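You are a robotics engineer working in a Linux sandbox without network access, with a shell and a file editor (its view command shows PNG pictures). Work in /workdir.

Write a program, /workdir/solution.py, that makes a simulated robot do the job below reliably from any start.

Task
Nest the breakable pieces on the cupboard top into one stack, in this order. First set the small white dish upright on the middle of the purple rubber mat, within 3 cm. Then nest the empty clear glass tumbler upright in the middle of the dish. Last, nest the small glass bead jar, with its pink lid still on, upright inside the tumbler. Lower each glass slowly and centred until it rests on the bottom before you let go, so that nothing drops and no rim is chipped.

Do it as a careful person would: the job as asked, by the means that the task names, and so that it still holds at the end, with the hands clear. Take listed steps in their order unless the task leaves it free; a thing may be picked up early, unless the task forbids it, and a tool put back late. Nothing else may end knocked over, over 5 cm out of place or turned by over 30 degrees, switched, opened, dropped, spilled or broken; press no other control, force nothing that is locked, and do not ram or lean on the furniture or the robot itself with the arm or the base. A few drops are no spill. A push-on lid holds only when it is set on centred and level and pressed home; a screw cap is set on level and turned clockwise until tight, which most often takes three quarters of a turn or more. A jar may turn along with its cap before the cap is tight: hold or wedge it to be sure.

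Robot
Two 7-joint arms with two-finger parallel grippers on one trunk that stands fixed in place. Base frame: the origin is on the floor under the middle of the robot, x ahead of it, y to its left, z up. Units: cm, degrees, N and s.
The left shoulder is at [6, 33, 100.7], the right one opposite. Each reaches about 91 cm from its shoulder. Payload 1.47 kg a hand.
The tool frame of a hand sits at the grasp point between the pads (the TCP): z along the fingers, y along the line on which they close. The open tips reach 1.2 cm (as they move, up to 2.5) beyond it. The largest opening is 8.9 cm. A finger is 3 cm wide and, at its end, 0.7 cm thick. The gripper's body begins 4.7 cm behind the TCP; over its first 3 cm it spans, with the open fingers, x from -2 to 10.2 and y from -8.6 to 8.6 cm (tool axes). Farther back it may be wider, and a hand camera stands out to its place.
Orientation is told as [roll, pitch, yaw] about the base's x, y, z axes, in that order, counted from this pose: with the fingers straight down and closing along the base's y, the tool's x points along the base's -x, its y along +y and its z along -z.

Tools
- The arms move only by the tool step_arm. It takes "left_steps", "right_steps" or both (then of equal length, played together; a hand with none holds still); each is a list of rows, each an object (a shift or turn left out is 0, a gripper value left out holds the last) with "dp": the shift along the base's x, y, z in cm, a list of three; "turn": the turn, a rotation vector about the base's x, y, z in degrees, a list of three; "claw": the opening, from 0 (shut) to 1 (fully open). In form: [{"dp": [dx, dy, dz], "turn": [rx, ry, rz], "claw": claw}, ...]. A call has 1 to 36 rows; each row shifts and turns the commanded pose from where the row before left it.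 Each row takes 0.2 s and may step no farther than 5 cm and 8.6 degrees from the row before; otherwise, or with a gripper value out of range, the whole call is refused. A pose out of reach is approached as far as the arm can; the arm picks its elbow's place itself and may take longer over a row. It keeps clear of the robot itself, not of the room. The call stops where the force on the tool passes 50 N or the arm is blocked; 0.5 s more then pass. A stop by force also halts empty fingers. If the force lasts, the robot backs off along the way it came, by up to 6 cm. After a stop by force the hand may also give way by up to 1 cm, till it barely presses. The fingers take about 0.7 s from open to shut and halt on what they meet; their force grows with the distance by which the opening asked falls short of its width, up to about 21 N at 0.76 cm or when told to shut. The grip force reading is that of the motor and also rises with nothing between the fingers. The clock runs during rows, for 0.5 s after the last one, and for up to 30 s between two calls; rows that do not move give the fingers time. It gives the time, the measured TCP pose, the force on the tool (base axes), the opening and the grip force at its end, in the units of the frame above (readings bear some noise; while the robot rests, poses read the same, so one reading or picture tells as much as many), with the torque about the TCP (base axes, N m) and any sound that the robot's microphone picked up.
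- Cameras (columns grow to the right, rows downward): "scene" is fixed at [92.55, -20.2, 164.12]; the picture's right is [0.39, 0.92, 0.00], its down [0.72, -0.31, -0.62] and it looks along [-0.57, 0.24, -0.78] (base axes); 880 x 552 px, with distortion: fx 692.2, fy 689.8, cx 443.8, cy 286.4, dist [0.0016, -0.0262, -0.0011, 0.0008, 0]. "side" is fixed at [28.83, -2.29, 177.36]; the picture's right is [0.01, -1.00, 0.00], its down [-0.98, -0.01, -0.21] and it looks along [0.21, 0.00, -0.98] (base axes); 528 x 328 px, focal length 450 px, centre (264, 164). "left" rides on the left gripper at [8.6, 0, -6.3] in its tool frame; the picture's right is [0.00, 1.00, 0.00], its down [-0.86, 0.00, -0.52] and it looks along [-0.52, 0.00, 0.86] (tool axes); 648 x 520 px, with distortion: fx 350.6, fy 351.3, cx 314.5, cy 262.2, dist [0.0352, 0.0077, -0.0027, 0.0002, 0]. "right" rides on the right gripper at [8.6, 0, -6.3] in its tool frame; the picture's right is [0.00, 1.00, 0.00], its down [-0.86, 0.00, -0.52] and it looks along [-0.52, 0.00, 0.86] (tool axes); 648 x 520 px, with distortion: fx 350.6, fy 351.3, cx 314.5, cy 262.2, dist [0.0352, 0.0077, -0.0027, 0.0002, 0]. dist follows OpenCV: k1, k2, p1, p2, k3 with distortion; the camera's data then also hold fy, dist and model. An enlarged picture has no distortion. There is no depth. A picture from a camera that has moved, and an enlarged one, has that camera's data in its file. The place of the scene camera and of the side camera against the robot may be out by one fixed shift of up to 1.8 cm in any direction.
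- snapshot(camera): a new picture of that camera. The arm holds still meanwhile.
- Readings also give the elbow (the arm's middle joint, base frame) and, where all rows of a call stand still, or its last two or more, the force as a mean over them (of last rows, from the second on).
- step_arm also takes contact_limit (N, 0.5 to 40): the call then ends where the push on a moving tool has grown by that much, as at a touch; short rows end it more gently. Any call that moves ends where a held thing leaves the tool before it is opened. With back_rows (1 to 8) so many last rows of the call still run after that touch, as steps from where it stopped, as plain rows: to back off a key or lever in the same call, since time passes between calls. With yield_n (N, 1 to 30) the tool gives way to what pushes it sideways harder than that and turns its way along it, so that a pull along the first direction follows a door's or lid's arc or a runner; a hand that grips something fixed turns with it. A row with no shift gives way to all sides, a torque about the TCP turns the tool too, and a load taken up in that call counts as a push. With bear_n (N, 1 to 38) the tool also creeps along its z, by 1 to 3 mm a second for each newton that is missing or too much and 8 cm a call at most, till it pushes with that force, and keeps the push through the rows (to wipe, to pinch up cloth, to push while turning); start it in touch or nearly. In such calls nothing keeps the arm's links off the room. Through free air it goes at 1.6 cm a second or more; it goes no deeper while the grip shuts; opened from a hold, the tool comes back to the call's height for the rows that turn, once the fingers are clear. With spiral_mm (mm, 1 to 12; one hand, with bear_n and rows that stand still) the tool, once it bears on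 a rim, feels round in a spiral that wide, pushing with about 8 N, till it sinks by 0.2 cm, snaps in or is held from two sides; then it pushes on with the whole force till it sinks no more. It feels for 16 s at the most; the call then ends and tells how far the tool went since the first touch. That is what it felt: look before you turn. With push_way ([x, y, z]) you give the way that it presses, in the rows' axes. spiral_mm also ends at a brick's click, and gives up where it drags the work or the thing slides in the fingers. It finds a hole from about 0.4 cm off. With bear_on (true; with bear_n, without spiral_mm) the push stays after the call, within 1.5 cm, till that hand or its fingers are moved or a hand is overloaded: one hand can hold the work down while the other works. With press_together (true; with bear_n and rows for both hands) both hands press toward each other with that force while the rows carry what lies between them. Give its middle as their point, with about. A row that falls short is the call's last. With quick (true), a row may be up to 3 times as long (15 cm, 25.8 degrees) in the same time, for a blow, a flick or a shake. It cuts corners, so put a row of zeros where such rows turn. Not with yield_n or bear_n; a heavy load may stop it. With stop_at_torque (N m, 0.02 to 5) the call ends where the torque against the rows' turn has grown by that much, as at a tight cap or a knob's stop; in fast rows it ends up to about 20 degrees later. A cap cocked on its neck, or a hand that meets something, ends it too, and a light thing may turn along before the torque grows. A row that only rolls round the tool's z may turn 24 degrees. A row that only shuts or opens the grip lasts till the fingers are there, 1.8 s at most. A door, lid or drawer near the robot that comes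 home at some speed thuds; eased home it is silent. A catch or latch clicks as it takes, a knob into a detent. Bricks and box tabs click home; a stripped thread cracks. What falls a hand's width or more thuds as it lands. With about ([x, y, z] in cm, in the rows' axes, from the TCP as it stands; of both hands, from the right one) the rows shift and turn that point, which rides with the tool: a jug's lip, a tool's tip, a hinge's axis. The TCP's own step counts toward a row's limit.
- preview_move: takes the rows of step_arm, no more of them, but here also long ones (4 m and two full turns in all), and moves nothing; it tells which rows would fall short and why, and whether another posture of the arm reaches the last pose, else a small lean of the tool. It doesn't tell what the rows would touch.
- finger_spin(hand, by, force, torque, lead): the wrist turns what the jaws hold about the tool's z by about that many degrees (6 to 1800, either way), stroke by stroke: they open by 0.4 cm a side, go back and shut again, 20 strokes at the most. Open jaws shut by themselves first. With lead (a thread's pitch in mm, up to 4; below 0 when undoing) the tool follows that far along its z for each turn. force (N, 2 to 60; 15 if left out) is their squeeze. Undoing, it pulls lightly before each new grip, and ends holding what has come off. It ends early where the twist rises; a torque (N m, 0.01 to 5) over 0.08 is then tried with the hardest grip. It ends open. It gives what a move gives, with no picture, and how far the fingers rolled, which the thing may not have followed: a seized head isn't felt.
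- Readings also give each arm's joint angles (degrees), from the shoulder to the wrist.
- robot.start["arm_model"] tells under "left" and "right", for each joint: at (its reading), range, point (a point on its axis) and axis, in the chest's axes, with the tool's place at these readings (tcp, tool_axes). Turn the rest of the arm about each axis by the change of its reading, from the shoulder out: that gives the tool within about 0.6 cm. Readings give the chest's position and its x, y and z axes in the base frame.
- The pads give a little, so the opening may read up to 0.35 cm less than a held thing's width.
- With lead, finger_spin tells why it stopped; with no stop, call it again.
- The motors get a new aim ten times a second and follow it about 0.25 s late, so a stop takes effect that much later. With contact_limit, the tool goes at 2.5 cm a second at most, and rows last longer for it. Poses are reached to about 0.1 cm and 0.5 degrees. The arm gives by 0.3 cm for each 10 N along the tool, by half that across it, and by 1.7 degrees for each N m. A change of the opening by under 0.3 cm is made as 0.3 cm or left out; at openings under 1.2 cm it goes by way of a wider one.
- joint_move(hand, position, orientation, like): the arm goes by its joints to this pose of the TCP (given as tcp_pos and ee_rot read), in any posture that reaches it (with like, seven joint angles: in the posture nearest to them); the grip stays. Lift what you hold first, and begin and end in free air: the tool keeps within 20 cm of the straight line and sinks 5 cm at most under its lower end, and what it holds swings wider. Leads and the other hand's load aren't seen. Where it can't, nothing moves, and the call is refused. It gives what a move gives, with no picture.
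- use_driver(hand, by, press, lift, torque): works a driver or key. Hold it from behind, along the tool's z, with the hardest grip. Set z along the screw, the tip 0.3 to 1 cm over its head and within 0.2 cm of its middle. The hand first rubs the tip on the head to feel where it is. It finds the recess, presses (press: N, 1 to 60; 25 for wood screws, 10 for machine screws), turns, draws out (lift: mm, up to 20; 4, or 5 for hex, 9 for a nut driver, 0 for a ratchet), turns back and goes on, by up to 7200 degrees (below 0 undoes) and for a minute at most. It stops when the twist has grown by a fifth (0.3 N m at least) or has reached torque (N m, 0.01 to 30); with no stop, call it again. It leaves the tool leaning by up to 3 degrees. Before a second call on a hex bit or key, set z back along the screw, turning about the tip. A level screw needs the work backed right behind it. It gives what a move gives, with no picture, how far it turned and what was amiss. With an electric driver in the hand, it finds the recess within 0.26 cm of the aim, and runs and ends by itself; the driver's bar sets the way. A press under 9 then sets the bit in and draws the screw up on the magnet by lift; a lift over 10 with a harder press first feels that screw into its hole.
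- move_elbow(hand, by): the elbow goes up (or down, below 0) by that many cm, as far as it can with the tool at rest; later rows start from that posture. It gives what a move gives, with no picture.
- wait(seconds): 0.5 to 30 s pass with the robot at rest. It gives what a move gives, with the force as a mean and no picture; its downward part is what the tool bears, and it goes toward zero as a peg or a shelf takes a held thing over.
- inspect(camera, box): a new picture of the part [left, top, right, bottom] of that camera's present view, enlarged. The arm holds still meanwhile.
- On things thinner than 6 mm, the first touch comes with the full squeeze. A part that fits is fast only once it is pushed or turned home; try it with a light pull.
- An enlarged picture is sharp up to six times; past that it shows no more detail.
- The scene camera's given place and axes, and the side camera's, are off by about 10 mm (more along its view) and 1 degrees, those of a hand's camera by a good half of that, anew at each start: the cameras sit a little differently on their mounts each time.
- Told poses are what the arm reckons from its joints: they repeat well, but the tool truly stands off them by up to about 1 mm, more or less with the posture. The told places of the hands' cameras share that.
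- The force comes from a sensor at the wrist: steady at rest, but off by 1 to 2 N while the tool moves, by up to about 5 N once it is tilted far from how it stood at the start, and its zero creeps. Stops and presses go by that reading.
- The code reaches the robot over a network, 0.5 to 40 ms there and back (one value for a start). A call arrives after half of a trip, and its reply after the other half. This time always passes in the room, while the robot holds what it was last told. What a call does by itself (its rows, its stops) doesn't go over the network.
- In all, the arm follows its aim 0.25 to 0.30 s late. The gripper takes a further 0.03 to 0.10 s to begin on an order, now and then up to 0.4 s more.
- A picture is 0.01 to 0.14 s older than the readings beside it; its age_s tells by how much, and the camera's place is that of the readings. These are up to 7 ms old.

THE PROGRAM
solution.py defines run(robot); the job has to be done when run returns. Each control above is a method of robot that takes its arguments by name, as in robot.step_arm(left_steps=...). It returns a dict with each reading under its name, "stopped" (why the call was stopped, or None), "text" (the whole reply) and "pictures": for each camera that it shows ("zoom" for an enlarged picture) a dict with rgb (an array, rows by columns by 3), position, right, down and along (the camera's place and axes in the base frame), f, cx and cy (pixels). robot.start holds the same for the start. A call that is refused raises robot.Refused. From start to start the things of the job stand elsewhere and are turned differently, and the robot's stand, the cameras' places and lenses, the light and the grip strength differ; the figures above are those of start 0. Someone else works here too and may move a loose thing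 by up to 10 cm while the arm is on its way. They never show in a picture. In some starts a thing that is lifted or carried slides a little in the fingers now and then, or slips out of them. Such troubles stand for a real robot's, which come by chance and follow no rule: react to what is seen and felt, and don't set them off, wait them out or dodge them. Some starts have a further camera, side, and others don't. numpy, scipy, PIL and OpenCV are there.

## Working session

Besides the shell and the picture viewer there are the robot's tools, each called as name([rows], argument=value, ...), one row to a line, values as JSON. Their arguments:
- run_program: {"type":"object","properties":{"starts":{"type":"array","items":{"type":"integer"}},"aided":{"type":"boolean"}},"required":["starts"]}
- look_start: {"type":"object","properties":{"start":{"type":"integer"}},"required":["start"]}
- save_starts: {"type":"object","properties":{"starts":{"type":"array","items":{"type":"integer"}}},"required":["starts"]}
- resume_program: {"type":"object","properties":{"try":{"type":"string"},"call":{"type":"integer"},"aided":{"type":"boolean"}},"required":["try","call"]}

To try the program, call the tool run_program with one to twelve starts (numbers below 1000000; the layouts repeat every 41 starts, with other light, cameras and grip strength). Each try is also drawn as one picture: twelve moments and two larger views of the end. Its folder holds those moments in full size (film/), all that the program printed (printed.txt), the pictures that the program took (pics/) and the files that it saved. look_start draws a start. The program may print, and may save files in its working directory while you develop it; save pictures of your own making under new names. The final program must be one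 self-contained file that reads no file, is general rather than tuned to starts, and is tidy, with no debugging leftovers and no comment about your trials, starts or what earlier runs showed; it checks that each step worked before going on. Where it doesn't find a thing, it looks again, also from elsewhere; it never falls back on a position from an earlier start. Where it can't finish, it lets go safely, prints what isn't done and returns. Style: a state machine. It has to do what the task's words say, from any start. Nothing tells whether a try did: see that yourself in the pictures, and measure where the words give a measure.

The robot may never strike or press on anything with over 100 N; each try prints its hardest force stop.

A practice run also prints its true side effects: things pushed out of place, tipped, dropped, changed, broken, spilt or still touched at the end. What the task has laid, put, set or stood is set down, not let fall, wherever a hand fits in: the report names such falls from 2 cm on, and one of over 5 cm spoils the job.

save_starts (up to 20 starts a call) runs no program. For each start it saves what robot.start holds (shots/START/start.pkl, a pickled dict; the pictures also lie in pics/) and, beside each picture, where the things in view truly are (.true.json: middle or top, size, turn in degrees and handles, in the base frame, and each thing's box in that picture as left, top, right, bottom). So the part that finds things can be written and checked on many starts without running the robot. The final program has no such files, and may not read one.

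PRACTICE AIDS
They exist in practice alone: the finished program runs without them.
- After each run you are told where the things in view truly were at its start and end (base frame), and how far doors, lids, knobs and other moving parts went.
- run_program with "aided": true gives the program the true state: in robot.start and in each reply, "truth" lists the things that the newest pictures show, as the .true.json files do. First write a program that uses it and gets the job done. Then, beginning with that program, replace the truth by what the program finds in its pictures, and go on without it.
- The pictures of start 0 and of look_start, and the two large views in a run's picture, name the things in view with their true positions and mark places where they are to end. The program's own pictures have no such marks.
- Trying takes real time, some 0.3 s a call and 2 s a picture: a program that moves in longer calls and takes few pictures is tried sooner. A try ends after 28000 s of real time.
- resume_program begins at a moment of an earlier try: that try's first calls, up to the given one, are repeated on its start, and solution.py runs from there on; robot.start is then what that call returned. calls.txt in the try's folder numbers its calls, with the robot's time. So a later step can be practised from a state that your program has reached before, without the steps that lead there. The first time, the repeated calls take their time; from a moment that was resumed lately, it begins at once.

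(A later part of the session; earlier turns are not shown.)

```bash
cd /workdir; cat dev/src/e_hand.py
```

```text
# ---------------------------------------------------------------- moving a hand

class Setback(Exception):
    """A step did not work out; the state machine decides how to go on."""


class NoWay(Setback):
    """No pose that would serve can be got to; nothing has moved."""


class Hand:
    """One arm with its gripper and camera."""

    def __init__(self, robot, side, readings):
        self.robot, self.side, self.readings = robot, side, readings
        self.chain = Chain(robot.start, side)
        self.mount = np.zeros(6)
        self.load = None    # the held thing, in the tool frame
        self.looks = None   # the same as the camera shows it, which is a little off

    def read(self, name):
        return np.array(self.readings[f"{self.side}_{name}"], float)

    @property
    def pose(self):
        return self.read("tcp_pos"), Rotation.from_euler("xyz", self.read("ee_rot"), degrees=True).as_matrix() @ TOOL_DOWN

    @property
    def joints(self):
        return np.radians(self.read("joint angles"))

    @property
    def opening(self):
        return float(self.read("width"))

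    def spheres(self, opening=None):
        """Rows of [x, y, z, radius] in the tool frame that cover the hand."""
        return np.vstack([PALM_SPHERES, finger_spheres(self.opening if opening is None else opening)])

    @property
    def blinds(self):
        """Spheres in the tool frame that hide things from the hand's camera."""
        fingers = finger_spheres(self.opening)
        return fingers if self.load is None else np.vstack([fingers, load_spheres(self.load)])

    def call(self, control, **arguments):
        """Use a control of the robot; gives why it stopped, or None."""
        reply = getattr(self.robot, control)(**arguments)
        self.readings.update(reply)
        return reply["stopped"]

    def play(self, rows, **options):
        return self.call("step_arm", **{f"{self.side}_steps": rows}, **options)

    def glide(self, position, axes, pace=3.0, **options):
        """Go straight to a pose, easing in and out at up to pace cm a row; gives why it stopped, or None."""
        here, here_axes = self.pose
        shift, swing = position - here, np.degrees(turn_between(here_axes, axes))
        count = 1.5 * max(np.linalg.norm(shift) / pace, np.linalg.norm(swing) / min(2.0 * pace, 8.0))
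        calls = int(count // 33) + 1
        shares = np.linspace(0, 1, int(count / calls) + 2)
        shares = np.diff(shares ** 2 * (3 - 2 * shares)) / calls
        rows = [{"dp": (share * shift).tolist(), "turn": (share * swing).tolist()} for share in shares] + [{}] * 2
        for _ in range(calls):
            stopped = self.play(rows, **options)
            if stopped:
                return stopped
        return None

    def go(self, position, axes, pace=3.0, **options):
        """Glide to a pose and make sure that the hand is there."""
        for _ in range(2):
            stopped = self.glide(position, axes, pace, **options)
            if stopped:
                raise Setback(f"the {self.side} hand was stopped: {stopped}")
            here, here_axes = self.pose
            if np.linalg.norm(here - position) < 0.3 and np.linalg.norm(turn_between(here_axes, axes)) < np.radians(1.5):
                return
        raise Setback(f"the {self.side} hand fell short of its pose")

    def can_pass(self, poses):
        """Whether the robot itself finds straight ways through these poses within its reach and clear of itself."""
        poses = [self.pose] + list(poses)
        rows = [{"dp": (after - before).tolist(), "turn": np.degrees(turn_between(before_axes, after_axes)).tolist()}
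                for (before, before_axes), (after, after_axes) in zip(poses, poses[1:])]
        return "fall short" not in self.robot.preview_move(**{f"{self.side}_steps": rows})["text"]

    def set_opening(self, opening, rows=1):
        """Bring the fingers to an opening, evenly over some rows."""
        openings = np.linspace(self.opening, opening, rows + 1)[1:]
        self.play([{"claw": float(np.clip(each / FULL_OPENING, 0, 1))} for each in openings] + [{}] * 2)

    def creep(self, shift, pace, limit):
        """Shift at pace cm a row, ending early once the push on the tool grows by limit N; gives whether it did."""
        count = int(np.linalg.norm(shift) / pace) + 1
        for first in range(0, count, 34):
            if self.play([{"dp": (shift / count).tolist()}] * min(34, count - first) + [{}] * 2, contact_limit=limit):
                return True
        return False

    def force(self):
        """The force on the resting tool, as a mean."""
        self.call("wait", seconds=0.6)
        return self.read("force")

    def look(self):
        return View(self.robot.snapshot(camera=self.side)["pictures"][self.side], self.mount)

    def holds(self):
        return abs(self.opening - self.load.kind.grip) < 0.45

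    def check_hold(self):
        if not self.holds():
            raise Setback(f"the {self.load.kind.name} has slipped out of the fingers")

    def fit_load(self, view, guess, **freedom):
        fingers = carried(finger_spheres(self.opening) + [0, 0, 0, 0.1], *self.pose)
        return fit_outline(view, guess.moved(*self.pose), fingers, **freedom)

    def take(self, thing):
        """Note how a thing that has just been gripped, and still stands, lies in the hand."""
        self.load = thing.within(*self.pose)
        if thing.kind is not DISH:
            self.load.top[1] = 0.0
        self.looks = self.fit_load(self.look(), self.load, rise=0.3, tilt=2.0).thing.within(*self.pose)

    def regard_load(self, view):
        """See whether the load has slid in the fingers, and note how it lies now."""
        self.check_hold()
        sighting = self.fit_load(view, self.looks, reach=1.2, rise=1.0, tilt=8.0)
        looks = sighting.thing.within(*self.pose)
        shift, swing = looks.top - self.looks.top, looks.axis - self.looks.axis
        if not sighting.sure or (np.linalg.norm(shift) < 0.25 and np.linalg.norm(swing) < 0.05):
            return False
        self.load, self.looks = Thing(looks.kind, self.load.top + shift, unit(self.load.axis + swing)), looks
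        return True


# ---------------------------------------------------------------- planning

LEAST_GAP = 0.25
CLEAR_HEIGHT = 108.0    # a TCP this high is above all that stands on the cupboard


class Room:
    """What is known of the surroundings, and the planning of poses and ways in them."""

    def __init__(self, hands):
        self.hands = hands
        self.wall = None    # (direction of its normal, offset)
        self.mat = None     # [x, y, turn]
        self.things = {}    # by kind; a held thing is its hand's load instead

    def other(self, hand):
        return next(other for other in self.hands if other is not hand)

    def wall_gap(self, points):
        return self.wall[1] - points @ heading(self.wall[0])

    def settled(self, kind, place):
        """A thing as it would stand at a place: in the piece that goes below it, on the mat or on the bare top."""
        base = self.things.get(BELOW.get(kind))
        if base is not None and base.apart(place) < base.kind.radius:
            return standing(kind, place, base.foot[2] + base.kind.floor)
        return standing(kind, place, MAT_HEIGHT if mat_distance(place, self.mat) < 0 else CUPBOARD_HEIGHT)

    def locate(self, view, kind, spheres):
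        """A thing as a picture shows it: where it was, else in the piece that goes below it, else wherever it is found."""
        known, base = self.things.get(kind), self.things.get(BELOW.get(kind))
        if known is not None:
            sighting = fit_outline(view, known, spheres)
            if sighting.sure or sighting.in_sight < 0.35:
                return sighting.thing if sighting.sure else None
        places = [] if base is None else [base.top]
        found = search(view, kind, *((self.mat, 65.0) if known is None else (known.top, 16.0)), spheres)
        if found and 0.0 < self.wall_gap(found.thing.top) < CUPBOARD_DEPTH:
            places.append(found.thing.top)
        sightings = [fit_outline(view, self.settled(kind, place), spheres) for place in places]
        best = max(sightings, key=lambda sighting: sighting.support, default=None)
        return best.thing if best and best.support >= 0.5 else None

    def observe(self, hand, view):
        """Bring the known places up to date from a hand's newest picture; gives the kinds that it shows."""
        spheres, seen = carried(hand.blinds, *hand.pose), set()
        for kind in PIECES + (BOTTLE,):
            thing = None if hand.load and hand.load.kind is kind else self.locate(view, kind, spheres)
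            if thing is not None:
                self.things[kind] = thing
                seen.add(kind)
        return seen

    def gaps(self, hand, joints, opening, load=None, touched=()):
        """Gaps (..., G) from an arm in these postures to what is around, and the G gaps that are wanted.

        The fingers and the load are meant to come close to the touched kinds of things.
        """
        position, axes = hand.chain.forward(joints)[:2]
        tool, tool_radii = carried(hand.spheres(opening), position, axes)
        limb, limb_radii = hand.chain.limb_spheres(joints)
        arm, radii = np.concatenate([limb, tool], axis=-2), np.append(limb_radii, tool_radii)
        bulk = len(limb_radii) + len(PALM_SPHERES)
        found = [(arm[..., 2] - radii - CUPBOARD_HEIGHT, 1.2), (self.wall_gap(arm) - radii, 3.5)]
        idle = self.other(hand)
        idle_parts = carried(PALM_SPHERES, *idle.pose), idle.chain.limb_spheres(idle.joints)
        for centres, sizes in idle_parts:
            apart = np.linalg.norm(arm[..., :bulk, None, :] - centres, axis=-1) - sizes - radii[:bulk, None]
            found.append((apart.min(axis=-1) - 1.0, 5.0))
        for kind, thing in self.things.items():
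            gaps = thing_gaps(thing, arm, radii)
            found.append((gaps[..., :bulk], 0.8) if kind in touched else (gaps, 4.0 if kind is BOTTLE else 2.5))
        if load is not None:
            centres, sizes = carried(load_spheres(load), position, axes)
            found.append((self.wall_gap(centres) - sizes, 3.0))
            found += [(thing_gaps(thing, centres, sizes), 2.0) for kind, thing in self.things.items() if kind not in touched]
        return np.stack([gaps.min(axis=-1) for gaps, _ in found], axis=-1), np.array([wanted for _, wanted in found])

    def pose_costs(self, hand, position, axes, opening, load=None, touched=()):
        """How awkward each of N poses is; infinite where it is out of reach or not clear."""
        joints, miss = hand.chain.solve(position, axes)
        gaps, wanted = self.gaps(hand, joints, opening, load, touched)
        cost = hand.chain.strain(joints) + crowding(gaps, wanted)
        return np.where((miss < 0.15) & np.all(gaps > LEAST_GAP, axis=-1), cost, np.inf)

    def route(self, hand, position, axes, touched=()):
        """Poses that lead a hand to a pose on a short, low and clear way; None if there is none."""
        here, here_axes = hand.pose
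        rise, pull = combinations((0, 2, 4, 6, 8, 10, 12, 15, 19, 25), (0, 5, 12, 22))
        level = min(here[2], position[2]) + rise
        vias = [np.column_stack([end[:2] - pull[:, None] * heading(bearing(end - hand.chain.shoulder))[:2],
                                 np.maximum(end[2], level)]) for end in (here, position)]
        legs = [(vias[0], here_axes, 5), (vias[1], axes, 16), (np.tile(position, (len(rise), 1)), axes, 5)]
        joints, last, costs = np.tile(hand.joints, (len(rise), 1)), here, 0.0
        least = np.minimum(self.gaps(hand, hand.joints, hand.opening, hand.load, touched)[0] - 0.1, LEAST_GAP)
        for goal, goal_axes, steps in legs:
            postures, miss = hand.chain.follow(joints, goal, np.tile(goal_axes, (len(rise), 1, 1)), steps)
            gaps, wanted = self.gaps(hand, postures, hand.opening, hand.load, touched)
            length = np.linalg.norm(goal - last, axis=-1)
            cost = length * (0.05 + np.mean(crowding(gaps, wanted) + 0.1 * hand.chain.strain(postures).clip(0, 50), axis=1))
            sound = (miss < 0.15) & np.all(gaps > least, axis=(1, 2)) & np.isfinite(hand.chain.strain(postures[:, 1:])).all(axis=1)
            joints, last, costs = postures[:, -1], goal, costs + np.where(sound, cost, np.inf)
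        for index in np.argsort(costs)[:3]:
            poses = [(goal[index], goal_axes) for goal, goal_axes, _ in legs]
            if np.isfinite(costs[index]) and hand.can_pass(poses):
                return poses
        return None

    def travel(self, hand, positions, axes, costs, touched=()):
        """Take a hand to the cheapest of these poses that it can get to; gives that pose's index."""
        costs = costs + 0.3 * np.linalg.norm(turn_between(hand.pose[1], axes), axis=-1)
        ranking = np.argsort(costs)[:np.isfinite(costs).sum()]
        for index in np.append(ranking[:5], ranking[5:65:5]):
            poses = self.route(hand, positions[index], axes[index], touched)
            if poses:
                for position, pose_axes in poses:
                    here, here_axes = hand.pose
                    if np.linalg.norm(position - here) > 0.25 or np.linalg.norm(turn_between(here_axes, pose_axes)) > 0.02:
                        hand.go(position, pose_axes, 4.5 if hand.load is None else 2.5)
                return index
        raise NoWay(f"no clear way for the {hand.side} hand")

    def face(self, hand, azimuth):
        """Swing a raised, empty hand into the ready posture that faces as near to an azimuth as is clear."""
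        azimuths = azimuth + np.arange(-60.0, 61.0, 4.0)
        goals = hand.chain.ready(azimuths)
        sweeps = hand.joints + np.linspace(0, 1, 13)[1:, None] * (goals - hand.joints)[:, None]
        gaps, wanted = self.gaps(hand, sweeps, hand.opening)
        goal = goals[np.argmin(crowding(gaps, wanted + 5.0).max(axis=1) + 0.01 * np.abs(azimuths - azimuth))]
        position, axes = hand.chain.forward(goal)[:2]
        angles = Rotation.from_matrix(axes @ TOOL_DOWN).as_euler("xyz", degrees=True)
        stopped = hand.call("joint_move", hand=hand.side, position=position.tolist(), orientation=angles.tolist(),
                            like=np.degrees(goal).tolist())
        if stopped:
            raise Setback(f"the {hand.side} hand was stopped: {stopped}")

    def fold(self, hand):
        """Draw a hand back to a ready pose, by about the way that it faces now."""
        turns = np.arange(-40.0, 41.0, 8.0)
        positions, axes = hand.chain.forward(hand.chain.ready(bearing(hand.pose[0] - hand.chain.shoulder) + turns))[:2]
        self.travel(hand, positions, axes, self.pose_costs(hand, positions, axes, hand.opening, hand.load) + 0.02 * np.abs(turns))

    def view(self, hand, points, leans, rolls, distance):
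        """Take a picture of some points from about a distance, with a raised, empty hand."""
        axes = tool_axes(bearing(points.mean(axis=0) - hand.chain.shoulder), *combinations(leans, rolls))
        self.travel(hand, *self.viewpoints(hand, points, axes, distance, CLEAR_HEIGHT))
        return hand.look()

    def park(self, hand):
        """Swing a raised, empty hand out of the other's way."""
        self.face(hand, 12.0 * np.sign(hand.chain.shoulder[1]))

    def viewpoints(self, hand, points, axes, distance, lowest):
        """Poses with any of these tool axes from which the hand's camera sees the points, and their costs."""
        which, across, down, stretch = combinations(range(len(axes)), (-0.5, -0.25, 0, 0.25, 0.5),
                                                    (-0.42, -0.28, -0.14, 0, 0.15), (0.85, 1.0, 1.25, 1.6))
        axes = np.asarray(axes)[which.astype(int)]
        sight = unit(np.einsum("nij,nj->ni", axes @ CAMERA_AXES, np.column_stack([across, down, np.ones(len(down))])))
        positions = points.mean(axis=0) - (distance * stretch)[:, None] * sight - axes @ CAMERA_PLACE
        costs = self.pose_costs(hand, positions, axes, hand.opening, hand.load)
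        costs += 8.0 * unseen_share(points, positions, axes, hand.blinds)
        costs += 2.0 * (across ** 2 + (down + 0.1) ** 2) + 1.5 * np.abs(np.log(stretch)) + 2.0 * (1 + sight[:, 2])
        return positions, axes, np.where(positions[:, 2] > lowest, costs, np.inf)


def unseen_share(points, positions, axes, blinds):
    """For each pose of a hand, the share of the points that is hidden from its camera or out of its picture."""
    eyes = positions + axes @ CAMERA_PLACE
    local = (points - eyes[:, None]) @ axes @ CAMERA_AXES
    outside = np.any(np.abs(local[..., :2]) > CAMERA_FIELD * local[..., 2:], axis=-1)
    return np.mean(outside | hidden(eyes, points, *carried(blinds, positions, axes)), axis=1)
```

```bash
cd /workdir; cat dev/src/f_grasp.py dev/src/g_job.py; cat dev/debug.py
```

```text
# ---------------------------------------------------------------- grasps

HALF_FINGER = 1.5
DISH_FLARE = 22.0
STANDOFF = 10.0     # back from the grasp, to look
LIFT = 3.5
HOVER = 2.0         # of a load's foot above what it is to go into


@dataclass
class Grasps:
    """Ways to hold a piece: the TCP's place from the middle of its top, the tool's axes and its way in."""
    offsets: np.ndarray
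    axes: np.ndarray
    entries: np.ndarray
    costs: np.ndarray


def dish_grasps():
    """Pinches of the flared wall, 2 cm deep, with the fingers swung sideways along it by more or less."""
    roll, swing = combinations((90, -90), np.radians([0, 15, -15, 30, -30, 45, -45]))
    square = tool_axes(0.0, DISH_FLARE, roll)
    along, down = square[..., 0], square[..., 2]
    deepest = tip_reach(DISH.grip) * np.cos(swing) + HALF_FINGER * np.abs(np.sin(swing))
    offsets = [DISH.grip / 2 - DISH.ring, 0, 0] + (2.0 - deepest)[:, None] * down - 0.8 * np.sin(swing)[:, None] * along
    return Grasps(offsets, square @ turn(swing[:, None] * [0, 1, 0]), down, 3.0 * np.abs(swing))


def tumbler_grasps():
    """Grips across the mouth, as deep as the palm allows."""
    lean, roll = combinations(np.radians(np.arange(0, 61, 10)), (0, 180))
    axes = tool_axes(0.0, np.degrees(lean), roll)
    depth = np.minimum(2.4, TUMBLER.radius * (1.05 - np.sin(lean)) / np.cos(lean))
    return Grasps(-depth[:, None] * UP, axes, axes[..., 2], 2.0 * lean ** 2 + (roll > 0) * (0.7 + 2.0 * lean))


def jar_grasps():
    """Grips of the lid that keep the fingers' lowest corners above the tumbler's rim in the end."""
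    lean, roll = combinations(np.radians(np.arange(0, 61, 10)), (0, 180))
    axes = tool_axes(0.0, np.degrees(lean), roll)
    corner = tip_reach(JAR.grip) * axes[..., 2] + HALF_FINGER * np.cross([0, 1, 0], axes[..., 2])
    behind = np.minimum(0.5 / np.tan(2 * lean + 1e-6), HALF_FINGER)
    offsets = -1.3 * UP - behind[:, None] * [1, 0, 0] - corner
    return Grasps(offsets, axes, axes[..., 2], 2.5 * lean ** 2 + (roll > 0) * (0.7 + 2.0 * lean))


GRASPS = {DISH: dish_grasps(), TUMBLER: tumbler_grasps(), JAR: jar_grasps()}


def rated_grasps(room, hand, thing, goal, below):
    """The grasps from all sides, at what they cost a hand to take the thing and to set it at its goal."""
    kind, plain, turns = thing.kind, GRASPS[thing.kind], spins(10.0)
    offsets, entries = (np.einsum("sij,gj->gsi", turns, each).reshape(-1, 3) for each in (plain.offsets, plain.entries))
    axes = (turns @ plain.axes[:, None]).reshape(-1, 3, 3)

    def costs_at(positions, touched):
        return room.pose_costs(hand, positions, axes, kind.gape, touched=touched)

    taking, setting, looking = thing.top + offsets, goal.top + offsets, thing.top + offsets - STANDOFF * entries
    take = costs_at(taking, (kind,)) + 0.3 * (costs_at(taking + LIFT * UP, (kind,)) + costs_at(looking, (kind,)))
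    take += 4.0 * unseen_share(thing.rim, looking, axes, finger_spheres(kind.gape))
    put = costs_at(setting, (kind, *below)) + 0.3 * costs_at(setting + STANDOFF * UP, (kind, *below))
    put = put.reshape(-1, len(turns)).min(axis=1)
    return Grasps(offsets, axes, entries, take + np.repeat(put + plain.costs, len(turns)))


# ---------------------------------------------------------------- the state machine

MOST_SETBACKS = 14
OFF_CENTRE = {DISH: 2.0, TUMBLER: 1.0, JAR: 0.8}
STEPS = {DISH: "set the dish on the middle of the mat", TUMBLER: "nest the tumbler in the dish",
         JAR: "nest the jar in the tumbler"}


class Job:
    """Each state is a method that gives the next state; a Setback in any of them leads to recover."""

    def __init__(self, robot):
        readings = dict(robot.start)
        self.robot = robot
        self.hands = [Hand(robot, side, readings) for side in ("left", "right")]
        self.room = Room(self.hands)
        self.uncalibrated = list(self.hands)
        self.stacked = 0        # pieces that were seen in their place
        self.setbacks = []      # the side of the hand that met each one
        self.hand = None        # the hand that is out of its parking place
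        self.kind = None        # the piece that is being moved
        self.grasp = None       # its offset, axes and entry
        self.origins = {}       # where each piece stood before it was first taken
        self.aside = False      # whether the piece goes back there instead of into the stack
        self.base_seen = False  # whether its place was seen since the hand last set out for it

    def run(self):
        state = self.orient
        while state is not None:
            try:
                state = state()
            except (Setback, self.robot.Refused) as setback:
                print(f"Setback in {state.__name__}: {setback}")
                self.setbacks.append(self.hand and self.hand.side)
                state = self.after_setback(state)
        undone = [STEPS[kind] for kind in PIECES[self.stacked:]]
        print("Not done: " + "; ".join(undone) + "." if undone else "Done: dish, tumbler and jar are nested on the mat.")

    def after_setback(self, state):
        if state == self.give_up:
            return None
        return self.recover if len(self.setbacks) < MOST_SETBACKS and self.room.wall else self.give_up

    def goal(self):
        """The piece that is being moved, as it is to stand."""
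        if self.aside:
            return self.origins[self.kind]
        return self.stack_place(self.kind)

    def stack_place(self, kind):
        return standing(kind, self.room.mat, MAT_HEIGHT) if kind is DISH else nested(kind, self.room.things[BELOW[kind]])

    def below(self):
        """The kinds that the piece goes into."""
        return () if self.aside else PIECES[:PIECES.index(self.kind)]

    def employ(self, hand, place):
        """Make this the hand at work, with the other one parked; from its own parking place it turns toward a place."""
        if self.hand is not hand:
            self.dismiss()
            self.hand = hand
            self.room.face(hand, bearing(place[:2] - hand.chain.shoulder[:2]))

    def dismiss(self):
        if self.hand is not None:
            self.room.fold(self.hand)
            self.room.park(self.hand)
            self.hand = None

    def nearest_hand(self, place):
        return min(self.hands, key=lambda hand: np.linalg.norm(place[:2] - hand.chain.shoulder[:2])
                   + 15.0 * self.setbacks.count(hand.side) - 10.0 * (hand is self.hand))

    # ------------------------------------------------------------ getting to know the place

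    def orient(self):
        """Find the mat and the wall; failing that, look again with the hands turned on the spot."""
        views = [View(self.robot.start["pictures"][name]) for name in ("left", "right", "scene")]
        for _ in range(4):
            mat = next((mat for mat in map(find_mat, views) if mat is not None), None)
            wall = None if mat is None else find_wall(views, mat, np.array([hand.chain.shoulder for hand in self.hands]))
            if wall is not None:
                self.room.mat, self.room.wall = mat, wall
                for hand in self.hands:
                    self.room.park(hand)
                return self.calibrate
            for hand in self.hands:
                position, axes = hand.pose
                hand.go(position + 2.0 * UP, turn(-np.sign(hand.joints[6]) * hand.chain.forward(hand.joints)[3][6]) @ axes)
            views = [hand.look() for hand in self.hands] + [View(self.robot.snapshot(camera="scene")["pictures"]["scene"])]
        raise Setback("the mat or the cupboard's edges were not found")

    def calibrate(self):
        """Learn how a hand's camera truly sits, from three differently turned views of the mat."""
        if not self.uncalibrated:
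            return self.choose
        room, hand = self.room, min(self.uncalibrated, key=lambda hand: hand is not self.hand)
        self.employ(hand, room.mat)
        views = []
        for leans, rolls in (((35, 50), (0,)), ((5, 15, 30, 45), (-70, -50)), ((5, 15, 30, 45), (70, 50))):
            views.append(room.view(hand, mat_points(room.mat), leans, rolls, 34.0))
            mat = find_mat(views[-1])
            room.mat = room.mat if mat is None else mat
        mount, mat, misfit = fit_mount([view.picture for view in views], room.mat)
        if misfit > 0.06:
            raise Setback(f"the {hand.side} camera's views of the mat do not agree")
        hand.mount, room.mat = mount, mat
        self.uncalibrated.remove(hand)
        room.wall = refine_wall([View(view.picture, mount) for view in views], mat, room.wall)
        return self.calibrate

    def survey(self):
        """Look over the cupboard top, first widely and then part by part, until all things are found."""
        room = self.room
        back, along = heading(room.wall[0]), heading(room.wall[0] - 90.0)
        middle = np.append(room.mat[:2], CUPBOARD_HEIGHT + 8.0)
        wide = [(23.0, shift, 22.0, 48.0) for shift in (20.0, 40.0, -5.0)]
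        close = [(gap, shift, 13.0, 34.0) for shift in (25.0, 45.0, 5.0, -15.0) for gap in (34.0, 14.0)]
        for number, (gap, shift, half, distance) in enumerate(wide + close):
            centre = middle + (room.wall_gap(middle) - gap) * back + shift * along
            points = centre + half * combinations((-1, 0, 1), (-1, 0, 1)).T @ [along, back]
            hand = self.nearest_hand(centre)
            self.employ(hand, centre)
            try:
                room.observe(hand, room.view(hand, points, (25, 35, 45, 55, 65), (0,), distance))
            except NoWay:
                continue
            if all(kind in room.things for kind in PIECES) and (BOTTLE in room.things or number >= 1):
                return self.choose
        raise Setback("not found: " + ", ".join(kind.name for kind in PIECES if kind not in room.things))

    # ------------------------------------------------------------ taking a piece

    def choose(self):
        """Pick the next piece, a hand and a grasp, and bring the hand to where it looks along that grasp."""
        room = self.room
        if self.stacked == len(PIECES):
            self.dismiss()
            return None
        if any(kind not in room.things for kind in PIECES):
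            return self.survey
        self.dismiss()
        self.kind, self.aside = PIECES[self.stacked], False
        for upper in PIECES[self.stacked + 1:]:
            if upper in self.origins and room.things[upper].apart(room.things[self.kind].top) < self.kind.radius:
                self.kind, self.aside = upper, True
        thing = room.things[self.kind]
        rated = {hand: rated_grasps(room, hand, thing, self.goal(), self.below()) for hand in self.hands}
        hand = min(rated, key=lambda hand: rated[hand].costs.min() + self.setbacks.count(hand.side))
        grasps = rated[hand]
        if not np.isfinite(grasps.costs.min()):
            raise Setback(f"no hand can reach the {self.kind.name} and its place")
        self.employ(hand, thing.top)
        hand.set_opening(self.kind.gape)
        index = room.travel(hand, thing.top + grasps.offsets - STANDOFF * grasps.entries, grasps.axes, grasps.costs)
        self.grasp = grasps.offsets[index], grasps.axes[index], grasps.entries[index]
        return self.approach

    def approach(self):
        """Close in on the piece in stages, looking before each."""
        room, hand, kind = self.room, self.hand, self.kind
        offset, axes, entry = self.grasp
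        for back, tolerance in ((0.55 * STANDOFF, 1.5), (0.0, 0.6)):
            before = room.things[kind]
            if kind not in room.observe(hand, hand.look()):
                return self.look_again
            if room.things[kind].apart(before.top) > tolerance:
                print(f"The {kind.name} is not where it was; planning anew.")
                hand.creep(-2.0 * entry, 0.5, 4.0)
                return self.choose
            hand.go(room.things[kind].top + offset - back * entry, axes, 0.8, contact_limit=4.0)
        return self.grip

    def look_again(self):
        """Look from above at the surroundings of a piece that is not where it should be."""
        room, hand, kind = self.room, self.hand, self.kind
        place = room.things[kind].top
        points = place + 11.0 * ring_spokes(UP, 8)
        for leans, rolls in (((30, 45, 60), (0,)), ((15, 30, 45), (-60, 60))):
            view = room.view(hand, points, leans, rolls, 34.0)
            if kind in room.observe(hand, view):
                return self.choose
        del room.things[kind]
        raise Setback(f"the {kind.name} is no longer where it was")

    def grip(self):
        """Close the fingers, lift the piece and make sure that it came along."""
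        room, hand, kind = self.room, self.hand, self.kind
        empty = hand.force()[2]
        hand.set_opening(kind.grip - 1.0, rows=5)
        if abs(hand.opening - kind.grip) > 0.45:
            raise Setback(f"the fingers closed to {hand.opening:.1f} cm, not on the {kind.name}")
        thing = room.things.pop(kind)
        self.origins.setdefault(kind, thing)
        hand.take(thing)
        position, axes = hand.pose
        hand.go(position + LIFT * UP, axes, 0.8)
        if empty - hand.force()[2] < 0.5 * kind.weight:
            raise Setback(f"the hand does not feel the weight of the {kind.name}")
        hand.regard_load(hand.look())
        self.base_seen = False
        return self.carry

    # ------------------------------------------------------------ setting it down

    def hover_height(self):
        """How far above its goal the piece is held to be clear of what it goes into."""
        return max([self.room.things[kind].top[2] + HOVER - self.goal().foot[2] for kind in self.below()] + [LIFT])

    def base_points(self):
        return mat_points(self.room.mat) if self.kind is DISH else self.room.things[BELOW[self.kind]].rim

    def carry(self):
        """Bring the piece, upright, to just above its place."""
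        room, hand = self.room, self.hand
        axes = spins(10.0) @ righted(hand.pose[1], hand.load)
        setting = self.goal().top - axes @ hand.load.top
        hovering = setting + self.hover_height() * UP
        costs = sum(room.pose_costs(hand, positions, axes, self.kind.gape, touched=self.below())
                    for positions in (setting, hovering))
        room.travel(hand, hovering, axes, costs)
        return self.centre

    def centre(self):
        """Look at the piece and at its place, and set the one upright over the middle of the other."""
        room, hand = self.room, self.hand
        before, view = self.goal(), hand.look()
        hand.regard_load(view)
        if not (self.sees_base(view) or self.base_seen):
            return self.seek_base
        position, axes = self.setting_pose()
        if self.goal().apart(before.top) > 1.5 or np.linalg.norm(turn_between(hand.pose[1], axes)) > 0.15:
            return self.carry
        hand.go(position + self.hover_height() * UP, axes, 0.5)
        return self.lower

    def setting_pose(self):
        axes = righted(self.hand.pose[1], self.hand.load)
        return self.goal().top - axes @ self.hand.load.top, axes

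    def sees_base(self, view):
        """Whether a picture shows the place for the piece, which is then known anew."""
        room = self.room
        seen = room.observe(self.hand, view)
        if self.aside:
            return True
        if self.kind is not DISH:
            return BELOW[self.kind] in seen
        mat, edge = find_mat(view), view.on_level(mat_outline(view), MAT_HEIGHT)
        room.mat = room.mat if mat is None else mat
        return len(edge) > 0 and np.mean(np.abs(mat_distance(edge, room.mat)) < 0.5) > 0.5

    def seek_base(self):
        """Hold the piece aside to get a view of its place: first from close by, then from farther off."""
        room, hand = self.room, self.hand
        lowest = hand.pose[0][2] - 0.5
        for distance, margin in ((22.0, 0.0), (30.0, 6.0), (38.0, 10.0)):
            points = self.base_points()
            points = points + margin * unit(points - points.mean(axis=0) + 1e-6)
            axes = turn(np.radians([[0.0], [-30.0], [30.0]]) * UP) @ hand.pose[1]
            room.travel(hand, *room.viewpoints(hand, points, axes, distance, lowest))
            if self.sees_base(hand.look()):
                self.base_seen = True
                return self.carry
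        raise Setback(f"the place for the {self.kind.name} was not found")

    def lower(self):
        """Lower the piece slowly until what lies below it bears its weight, at the height where it should."""
        hand, kind = self.hand, self.kind
        self.base_seen = False
        free = hand.force()
        for _ in range(30):
            left = hand.pose[0][2] - self.setting_pose()[0][2]
            push = hand.force() - free
            if push[2] > 0.8 * kind.weight:
                if left < 0.45:
                    return self.release
                if not hand.regard_load(hand.look()):
                    raise Setback(f"the {kind.name} came to rest {left:.1f} cm too high")
            elif left < -0.5:
                if not hand.regard_load(hand.look()):
                    raise Setback(f"nothing bears the {kind.name}")
            elif np.linalg.norm(push[:2]) > 1.0:
                hand.play([{"dp": (0.1 * unit(push * [1, 1, 0])).tolist()}, {}, {}])
            elif left > 0.7:
                hand.creep(-(left - 0.5) * UP, 0.2, 2.5)
            elif push[2] > 0.3:
                hand.play([{"dp": [0.0, 0.0, -0.04]}, {}, {}])
            else:
                hand.creep(-(left + 0.55) * UP, 0.05, 1.5)
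            hand.check_hold()
        raise Setback(f"the {kind.name} did not come to rest")

    def release(self):
        """Open the fingers slowly and raise them clear."""
        self.let_go()
        return self.verify

    def let_go(self):
        hand = self.hand
        held, hand.load = hand.load.moved(*hand.pose), None
        self.room.things[held.kind] = self.room.settled(held.kind, held.top)
        hand.set_opening(held.kind.gape, rows=5)
        if hand.creep(6.0 * UP, 0.5, 4.0):
            raise Setback(f"the fingers caught on the {held.kind.name}")

    def verify(self):
        """Look at the stack and count the pieces that are in their place."""
        room, hand = self.room, self.hand
        hand.set_opening(FULL_OPENING)
        wanted, seen, mat_seen = set(PIECES[:PIECES.index(self.kind) + 1]), set(), False
        for leans, rolls in (((15, 30, 45), (-30, 0, 30)), ((15, 30, 45), (-70, -50)), ((15, 30, 45), (70, 50))):
            view = room.view(hand, mat_points(room.mat), leans, rolls, 34.0)
            mat = find_mat(view)
            if mat is not None:
                room.mat, mat_seen = mat, True
            seen |= room.observe(hand, view)
            if mat_seen and wanted <= seen:
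                break
        for kind in wanted - seen:
            del room.things[kind]
        self.stacked = self.count_stacked()
        if self.stacked < len(wanted) and not self.aside:
            raise Setback(f"the {PIECES[self.stacked].name} is not in its place")
        return self.choose

    def count_stacked(self):
        for count, kind in enumerate(PIECES):
            thing = self.room.things.get(kind)
            if thing is None or thing.apart(self.stack_place(kind).top) > OFF_CENTRE[kind]:
                return count
        return len(PIECES)

    # ------------------------------------------------------------ when things go wrong

    def recover(self):
        """Get the hand clear; a piece that is still held is tried anew, and put back if that fails too often."""
        hand = self.hand
        if hand is None:
            return self.calibrate
        if hand.load is not None and hand.holds():
            self.aside = self.aside or len(self.setbacks) % 3 == 0
            self.base_seen = False
            rise = self.setting_pose()[0][2] + self.hover_height() - hand.pose[0][2]
            if hand.load.moved(*hand.pose).apart(self.goal().top) < 3.0 and rise > 0:
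                hand.creep(rise * UP, 0.3, 6.0)
            return self.carry
        if hand.load is not None:
            self.let_go()
            return self.look_again
        if hand.pose[0][2] < CLEAR_HEIGHT - 10.0:
            hand.set_opening(max(self.kind.gape, hand.opening), rows=3)
            hand.creep(6.0 * UP, 0.5, 6.0)
        return self.calibrate

    def give_up(self):
        """Set a held piece down on whatever is under it, let go and draw the hand back."""
        hand = self.hand
        if hand is not None and hand.load is not None:
            if hand.holds():
                hand.creep((CUPBOARD_HEIGHT - 0.5 - hand.load.moved(*hand.pose).foot[2]) * UP, 0.15, 2.5)
            self.let_go()
        self.dismiss()


def run(robot):
    Job(robot).run()


# ======================= practice logging (not part of the final program)
import pickle as _pk, time as _tm
np.set_printoptions(precision=2, suppress=True, linewidth=200)
_LOG = []; _SHOTS = []; _T = {}; _J = []
def _log(*a):
    _LOG.append(f"{_J[0].hands[0].readings['clock']:6.1f} " + " ".join(str(x) for x in a)); open('log.txt', 'w').write("\n".join(_LOG) + "\n")
_N = {'small white dish': DISH, 'tumbler': TUMBLER, 'bead jar': JAR}
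def _truth(reply):
    for t in reply.get('truth') or []:
        old = _T.get(t['name']); _T[t['name']] = t
def _tt(kind):
    t = next((v for k, v in _T.items() if _N.get(k) is kind), None)
    if t is None: return None
    return np.array(t['centre']) + UP * (kind.height - t['size'][2] / 2), t['tilt'], t['foot_top_z'][0]
class _Robot:
    def __init__(s, r): s.r = r; s.start = r.start; s.Refused = r.Refused; s.n = 0
    def __getattr__(s, name):
        def f(**k):
            s.n += 1
            rep = getattr(s.r, name)(**k); _truth(rep)
            if name == 'snapshot':
                h = next((h for h in _J[0].hands if h.side == k['camera']), None)
                if h: _SHOTS.append(dict(n=s.n, state=_J[1], pic=rep['pictures'][h.side], truth=rep.get('truth'), pose=h.pose, opening=h.opening, side=h.side, mount=h.mount, load=h.load and (h.load.kind.name, h.load.top.copy(), h.load.axis.copy())))
            if rep.get('stopped') or 'sound' in rep.get('text', '') or 'heard' in rep.get('text', ''):
                _log('   #%d' % s.n, name, 'STOP', rep.get('stopped'), [l for l in rep['text'].split('\n') if ':' not in l or 'sound' in l or 'hear' in l])
            if name == 'wait' and _J[1] in ('lower',):
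                h = _J[0].hand; _log('      F', np.array(rep[h.side + '_force']), 'z', rep[h.side + '_tcp_pos'][2], 'left %.2f' % (rep[h.side + '_tcp_pos'][2] - _J[0].setting_pose()[0][2]), 'w', rep[h.side + '_width'], _tt(_J[0].kind))
            return rep
        return f
def _wrap(cls, name, after):
    old = getattr(cls, name)
    def new(self, *a, **k):
        r = old(self, *a, **k); after(self, r, *a, **k); return r
    setattr(cls, name, new)
def _obs(room, seen, hand, view):
    _log('   #%d seen' % _J[2].n, *[f"{k.name} {room.things[k].top if _tt(k) is None else room.things[k].top - _tt(k)[0]} d{np.linalg.norm(view.position - room.things[k].top):.0f} |" for k in PIECES + (BOTTLE,) if k in seen])
_wrap(Room, 'observe', _obs)
def _ld(hand, r, *a):
    th = hand.load.moved(*hand.pose); t = _tt(th.kind)
    _log('   #%d load' % _J[2].n, r, 'top', th.top if t is None else th.top - t[0], 'tilt %.1f' % th.tilt, 'true tilt,foot', t and t[1:], 'foot %.2f' % th.foot[2], 'w', hand.opening)
_wrap(Hand, 'take', _ld); _wrap(Hand, 'regard_load', _ld)
def _fl(hand, r, view, guess, **k):
    th = r.thing.within(*hand.pose); _log('      fit', th.top - guess.top, np.degrees(th.axis - guess.axis), '%.2f/%.2f' % (r.support, r.in_sight))
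_wrap(Hand, 'fit_load', _fl)
def _state(name):
    old = getattr(Job, name)
    def new(self):
        _J[1] = name; h = self.hand
        _log(f'#{_J[2].n}', name, self.kind and self.kind.name, *([h.side, h.pose[0], 'az %.0f lean %.0f' % (bearing(h.pose[1][:, 2]), np.degrees(np.arccos(np.clip(-h.pose[1][2, 2], -1, 1)))), np.degrees(h.joints).round()] if h else []))
        try: return old(self)
        except Exception as e:
            _log('   !!', repr(e)); raise
    new.__name__ = name
    setattr(Job, name, new)
for _n in 'orient calibrate survey choose approach look_again grip carry centre seek_base lower release verify recover give_up'.split(): _state(_n)
def run(robot):
    r = _Robot(robot); job = Job(r); _J[:] = [job, None, r]; _truth(robot.start); t0 = _tm.time()
    try: job.run()
    finally:
        _log('end; real %.0f s' % (_tm.time() - t0), 'wall', job.room.wall, [h.mount for h in job.hands])
        _pk.dump([s for s in _SHOTS if s['state'] != 'calibrate'], open('shots.pkl', 'wb'))
```

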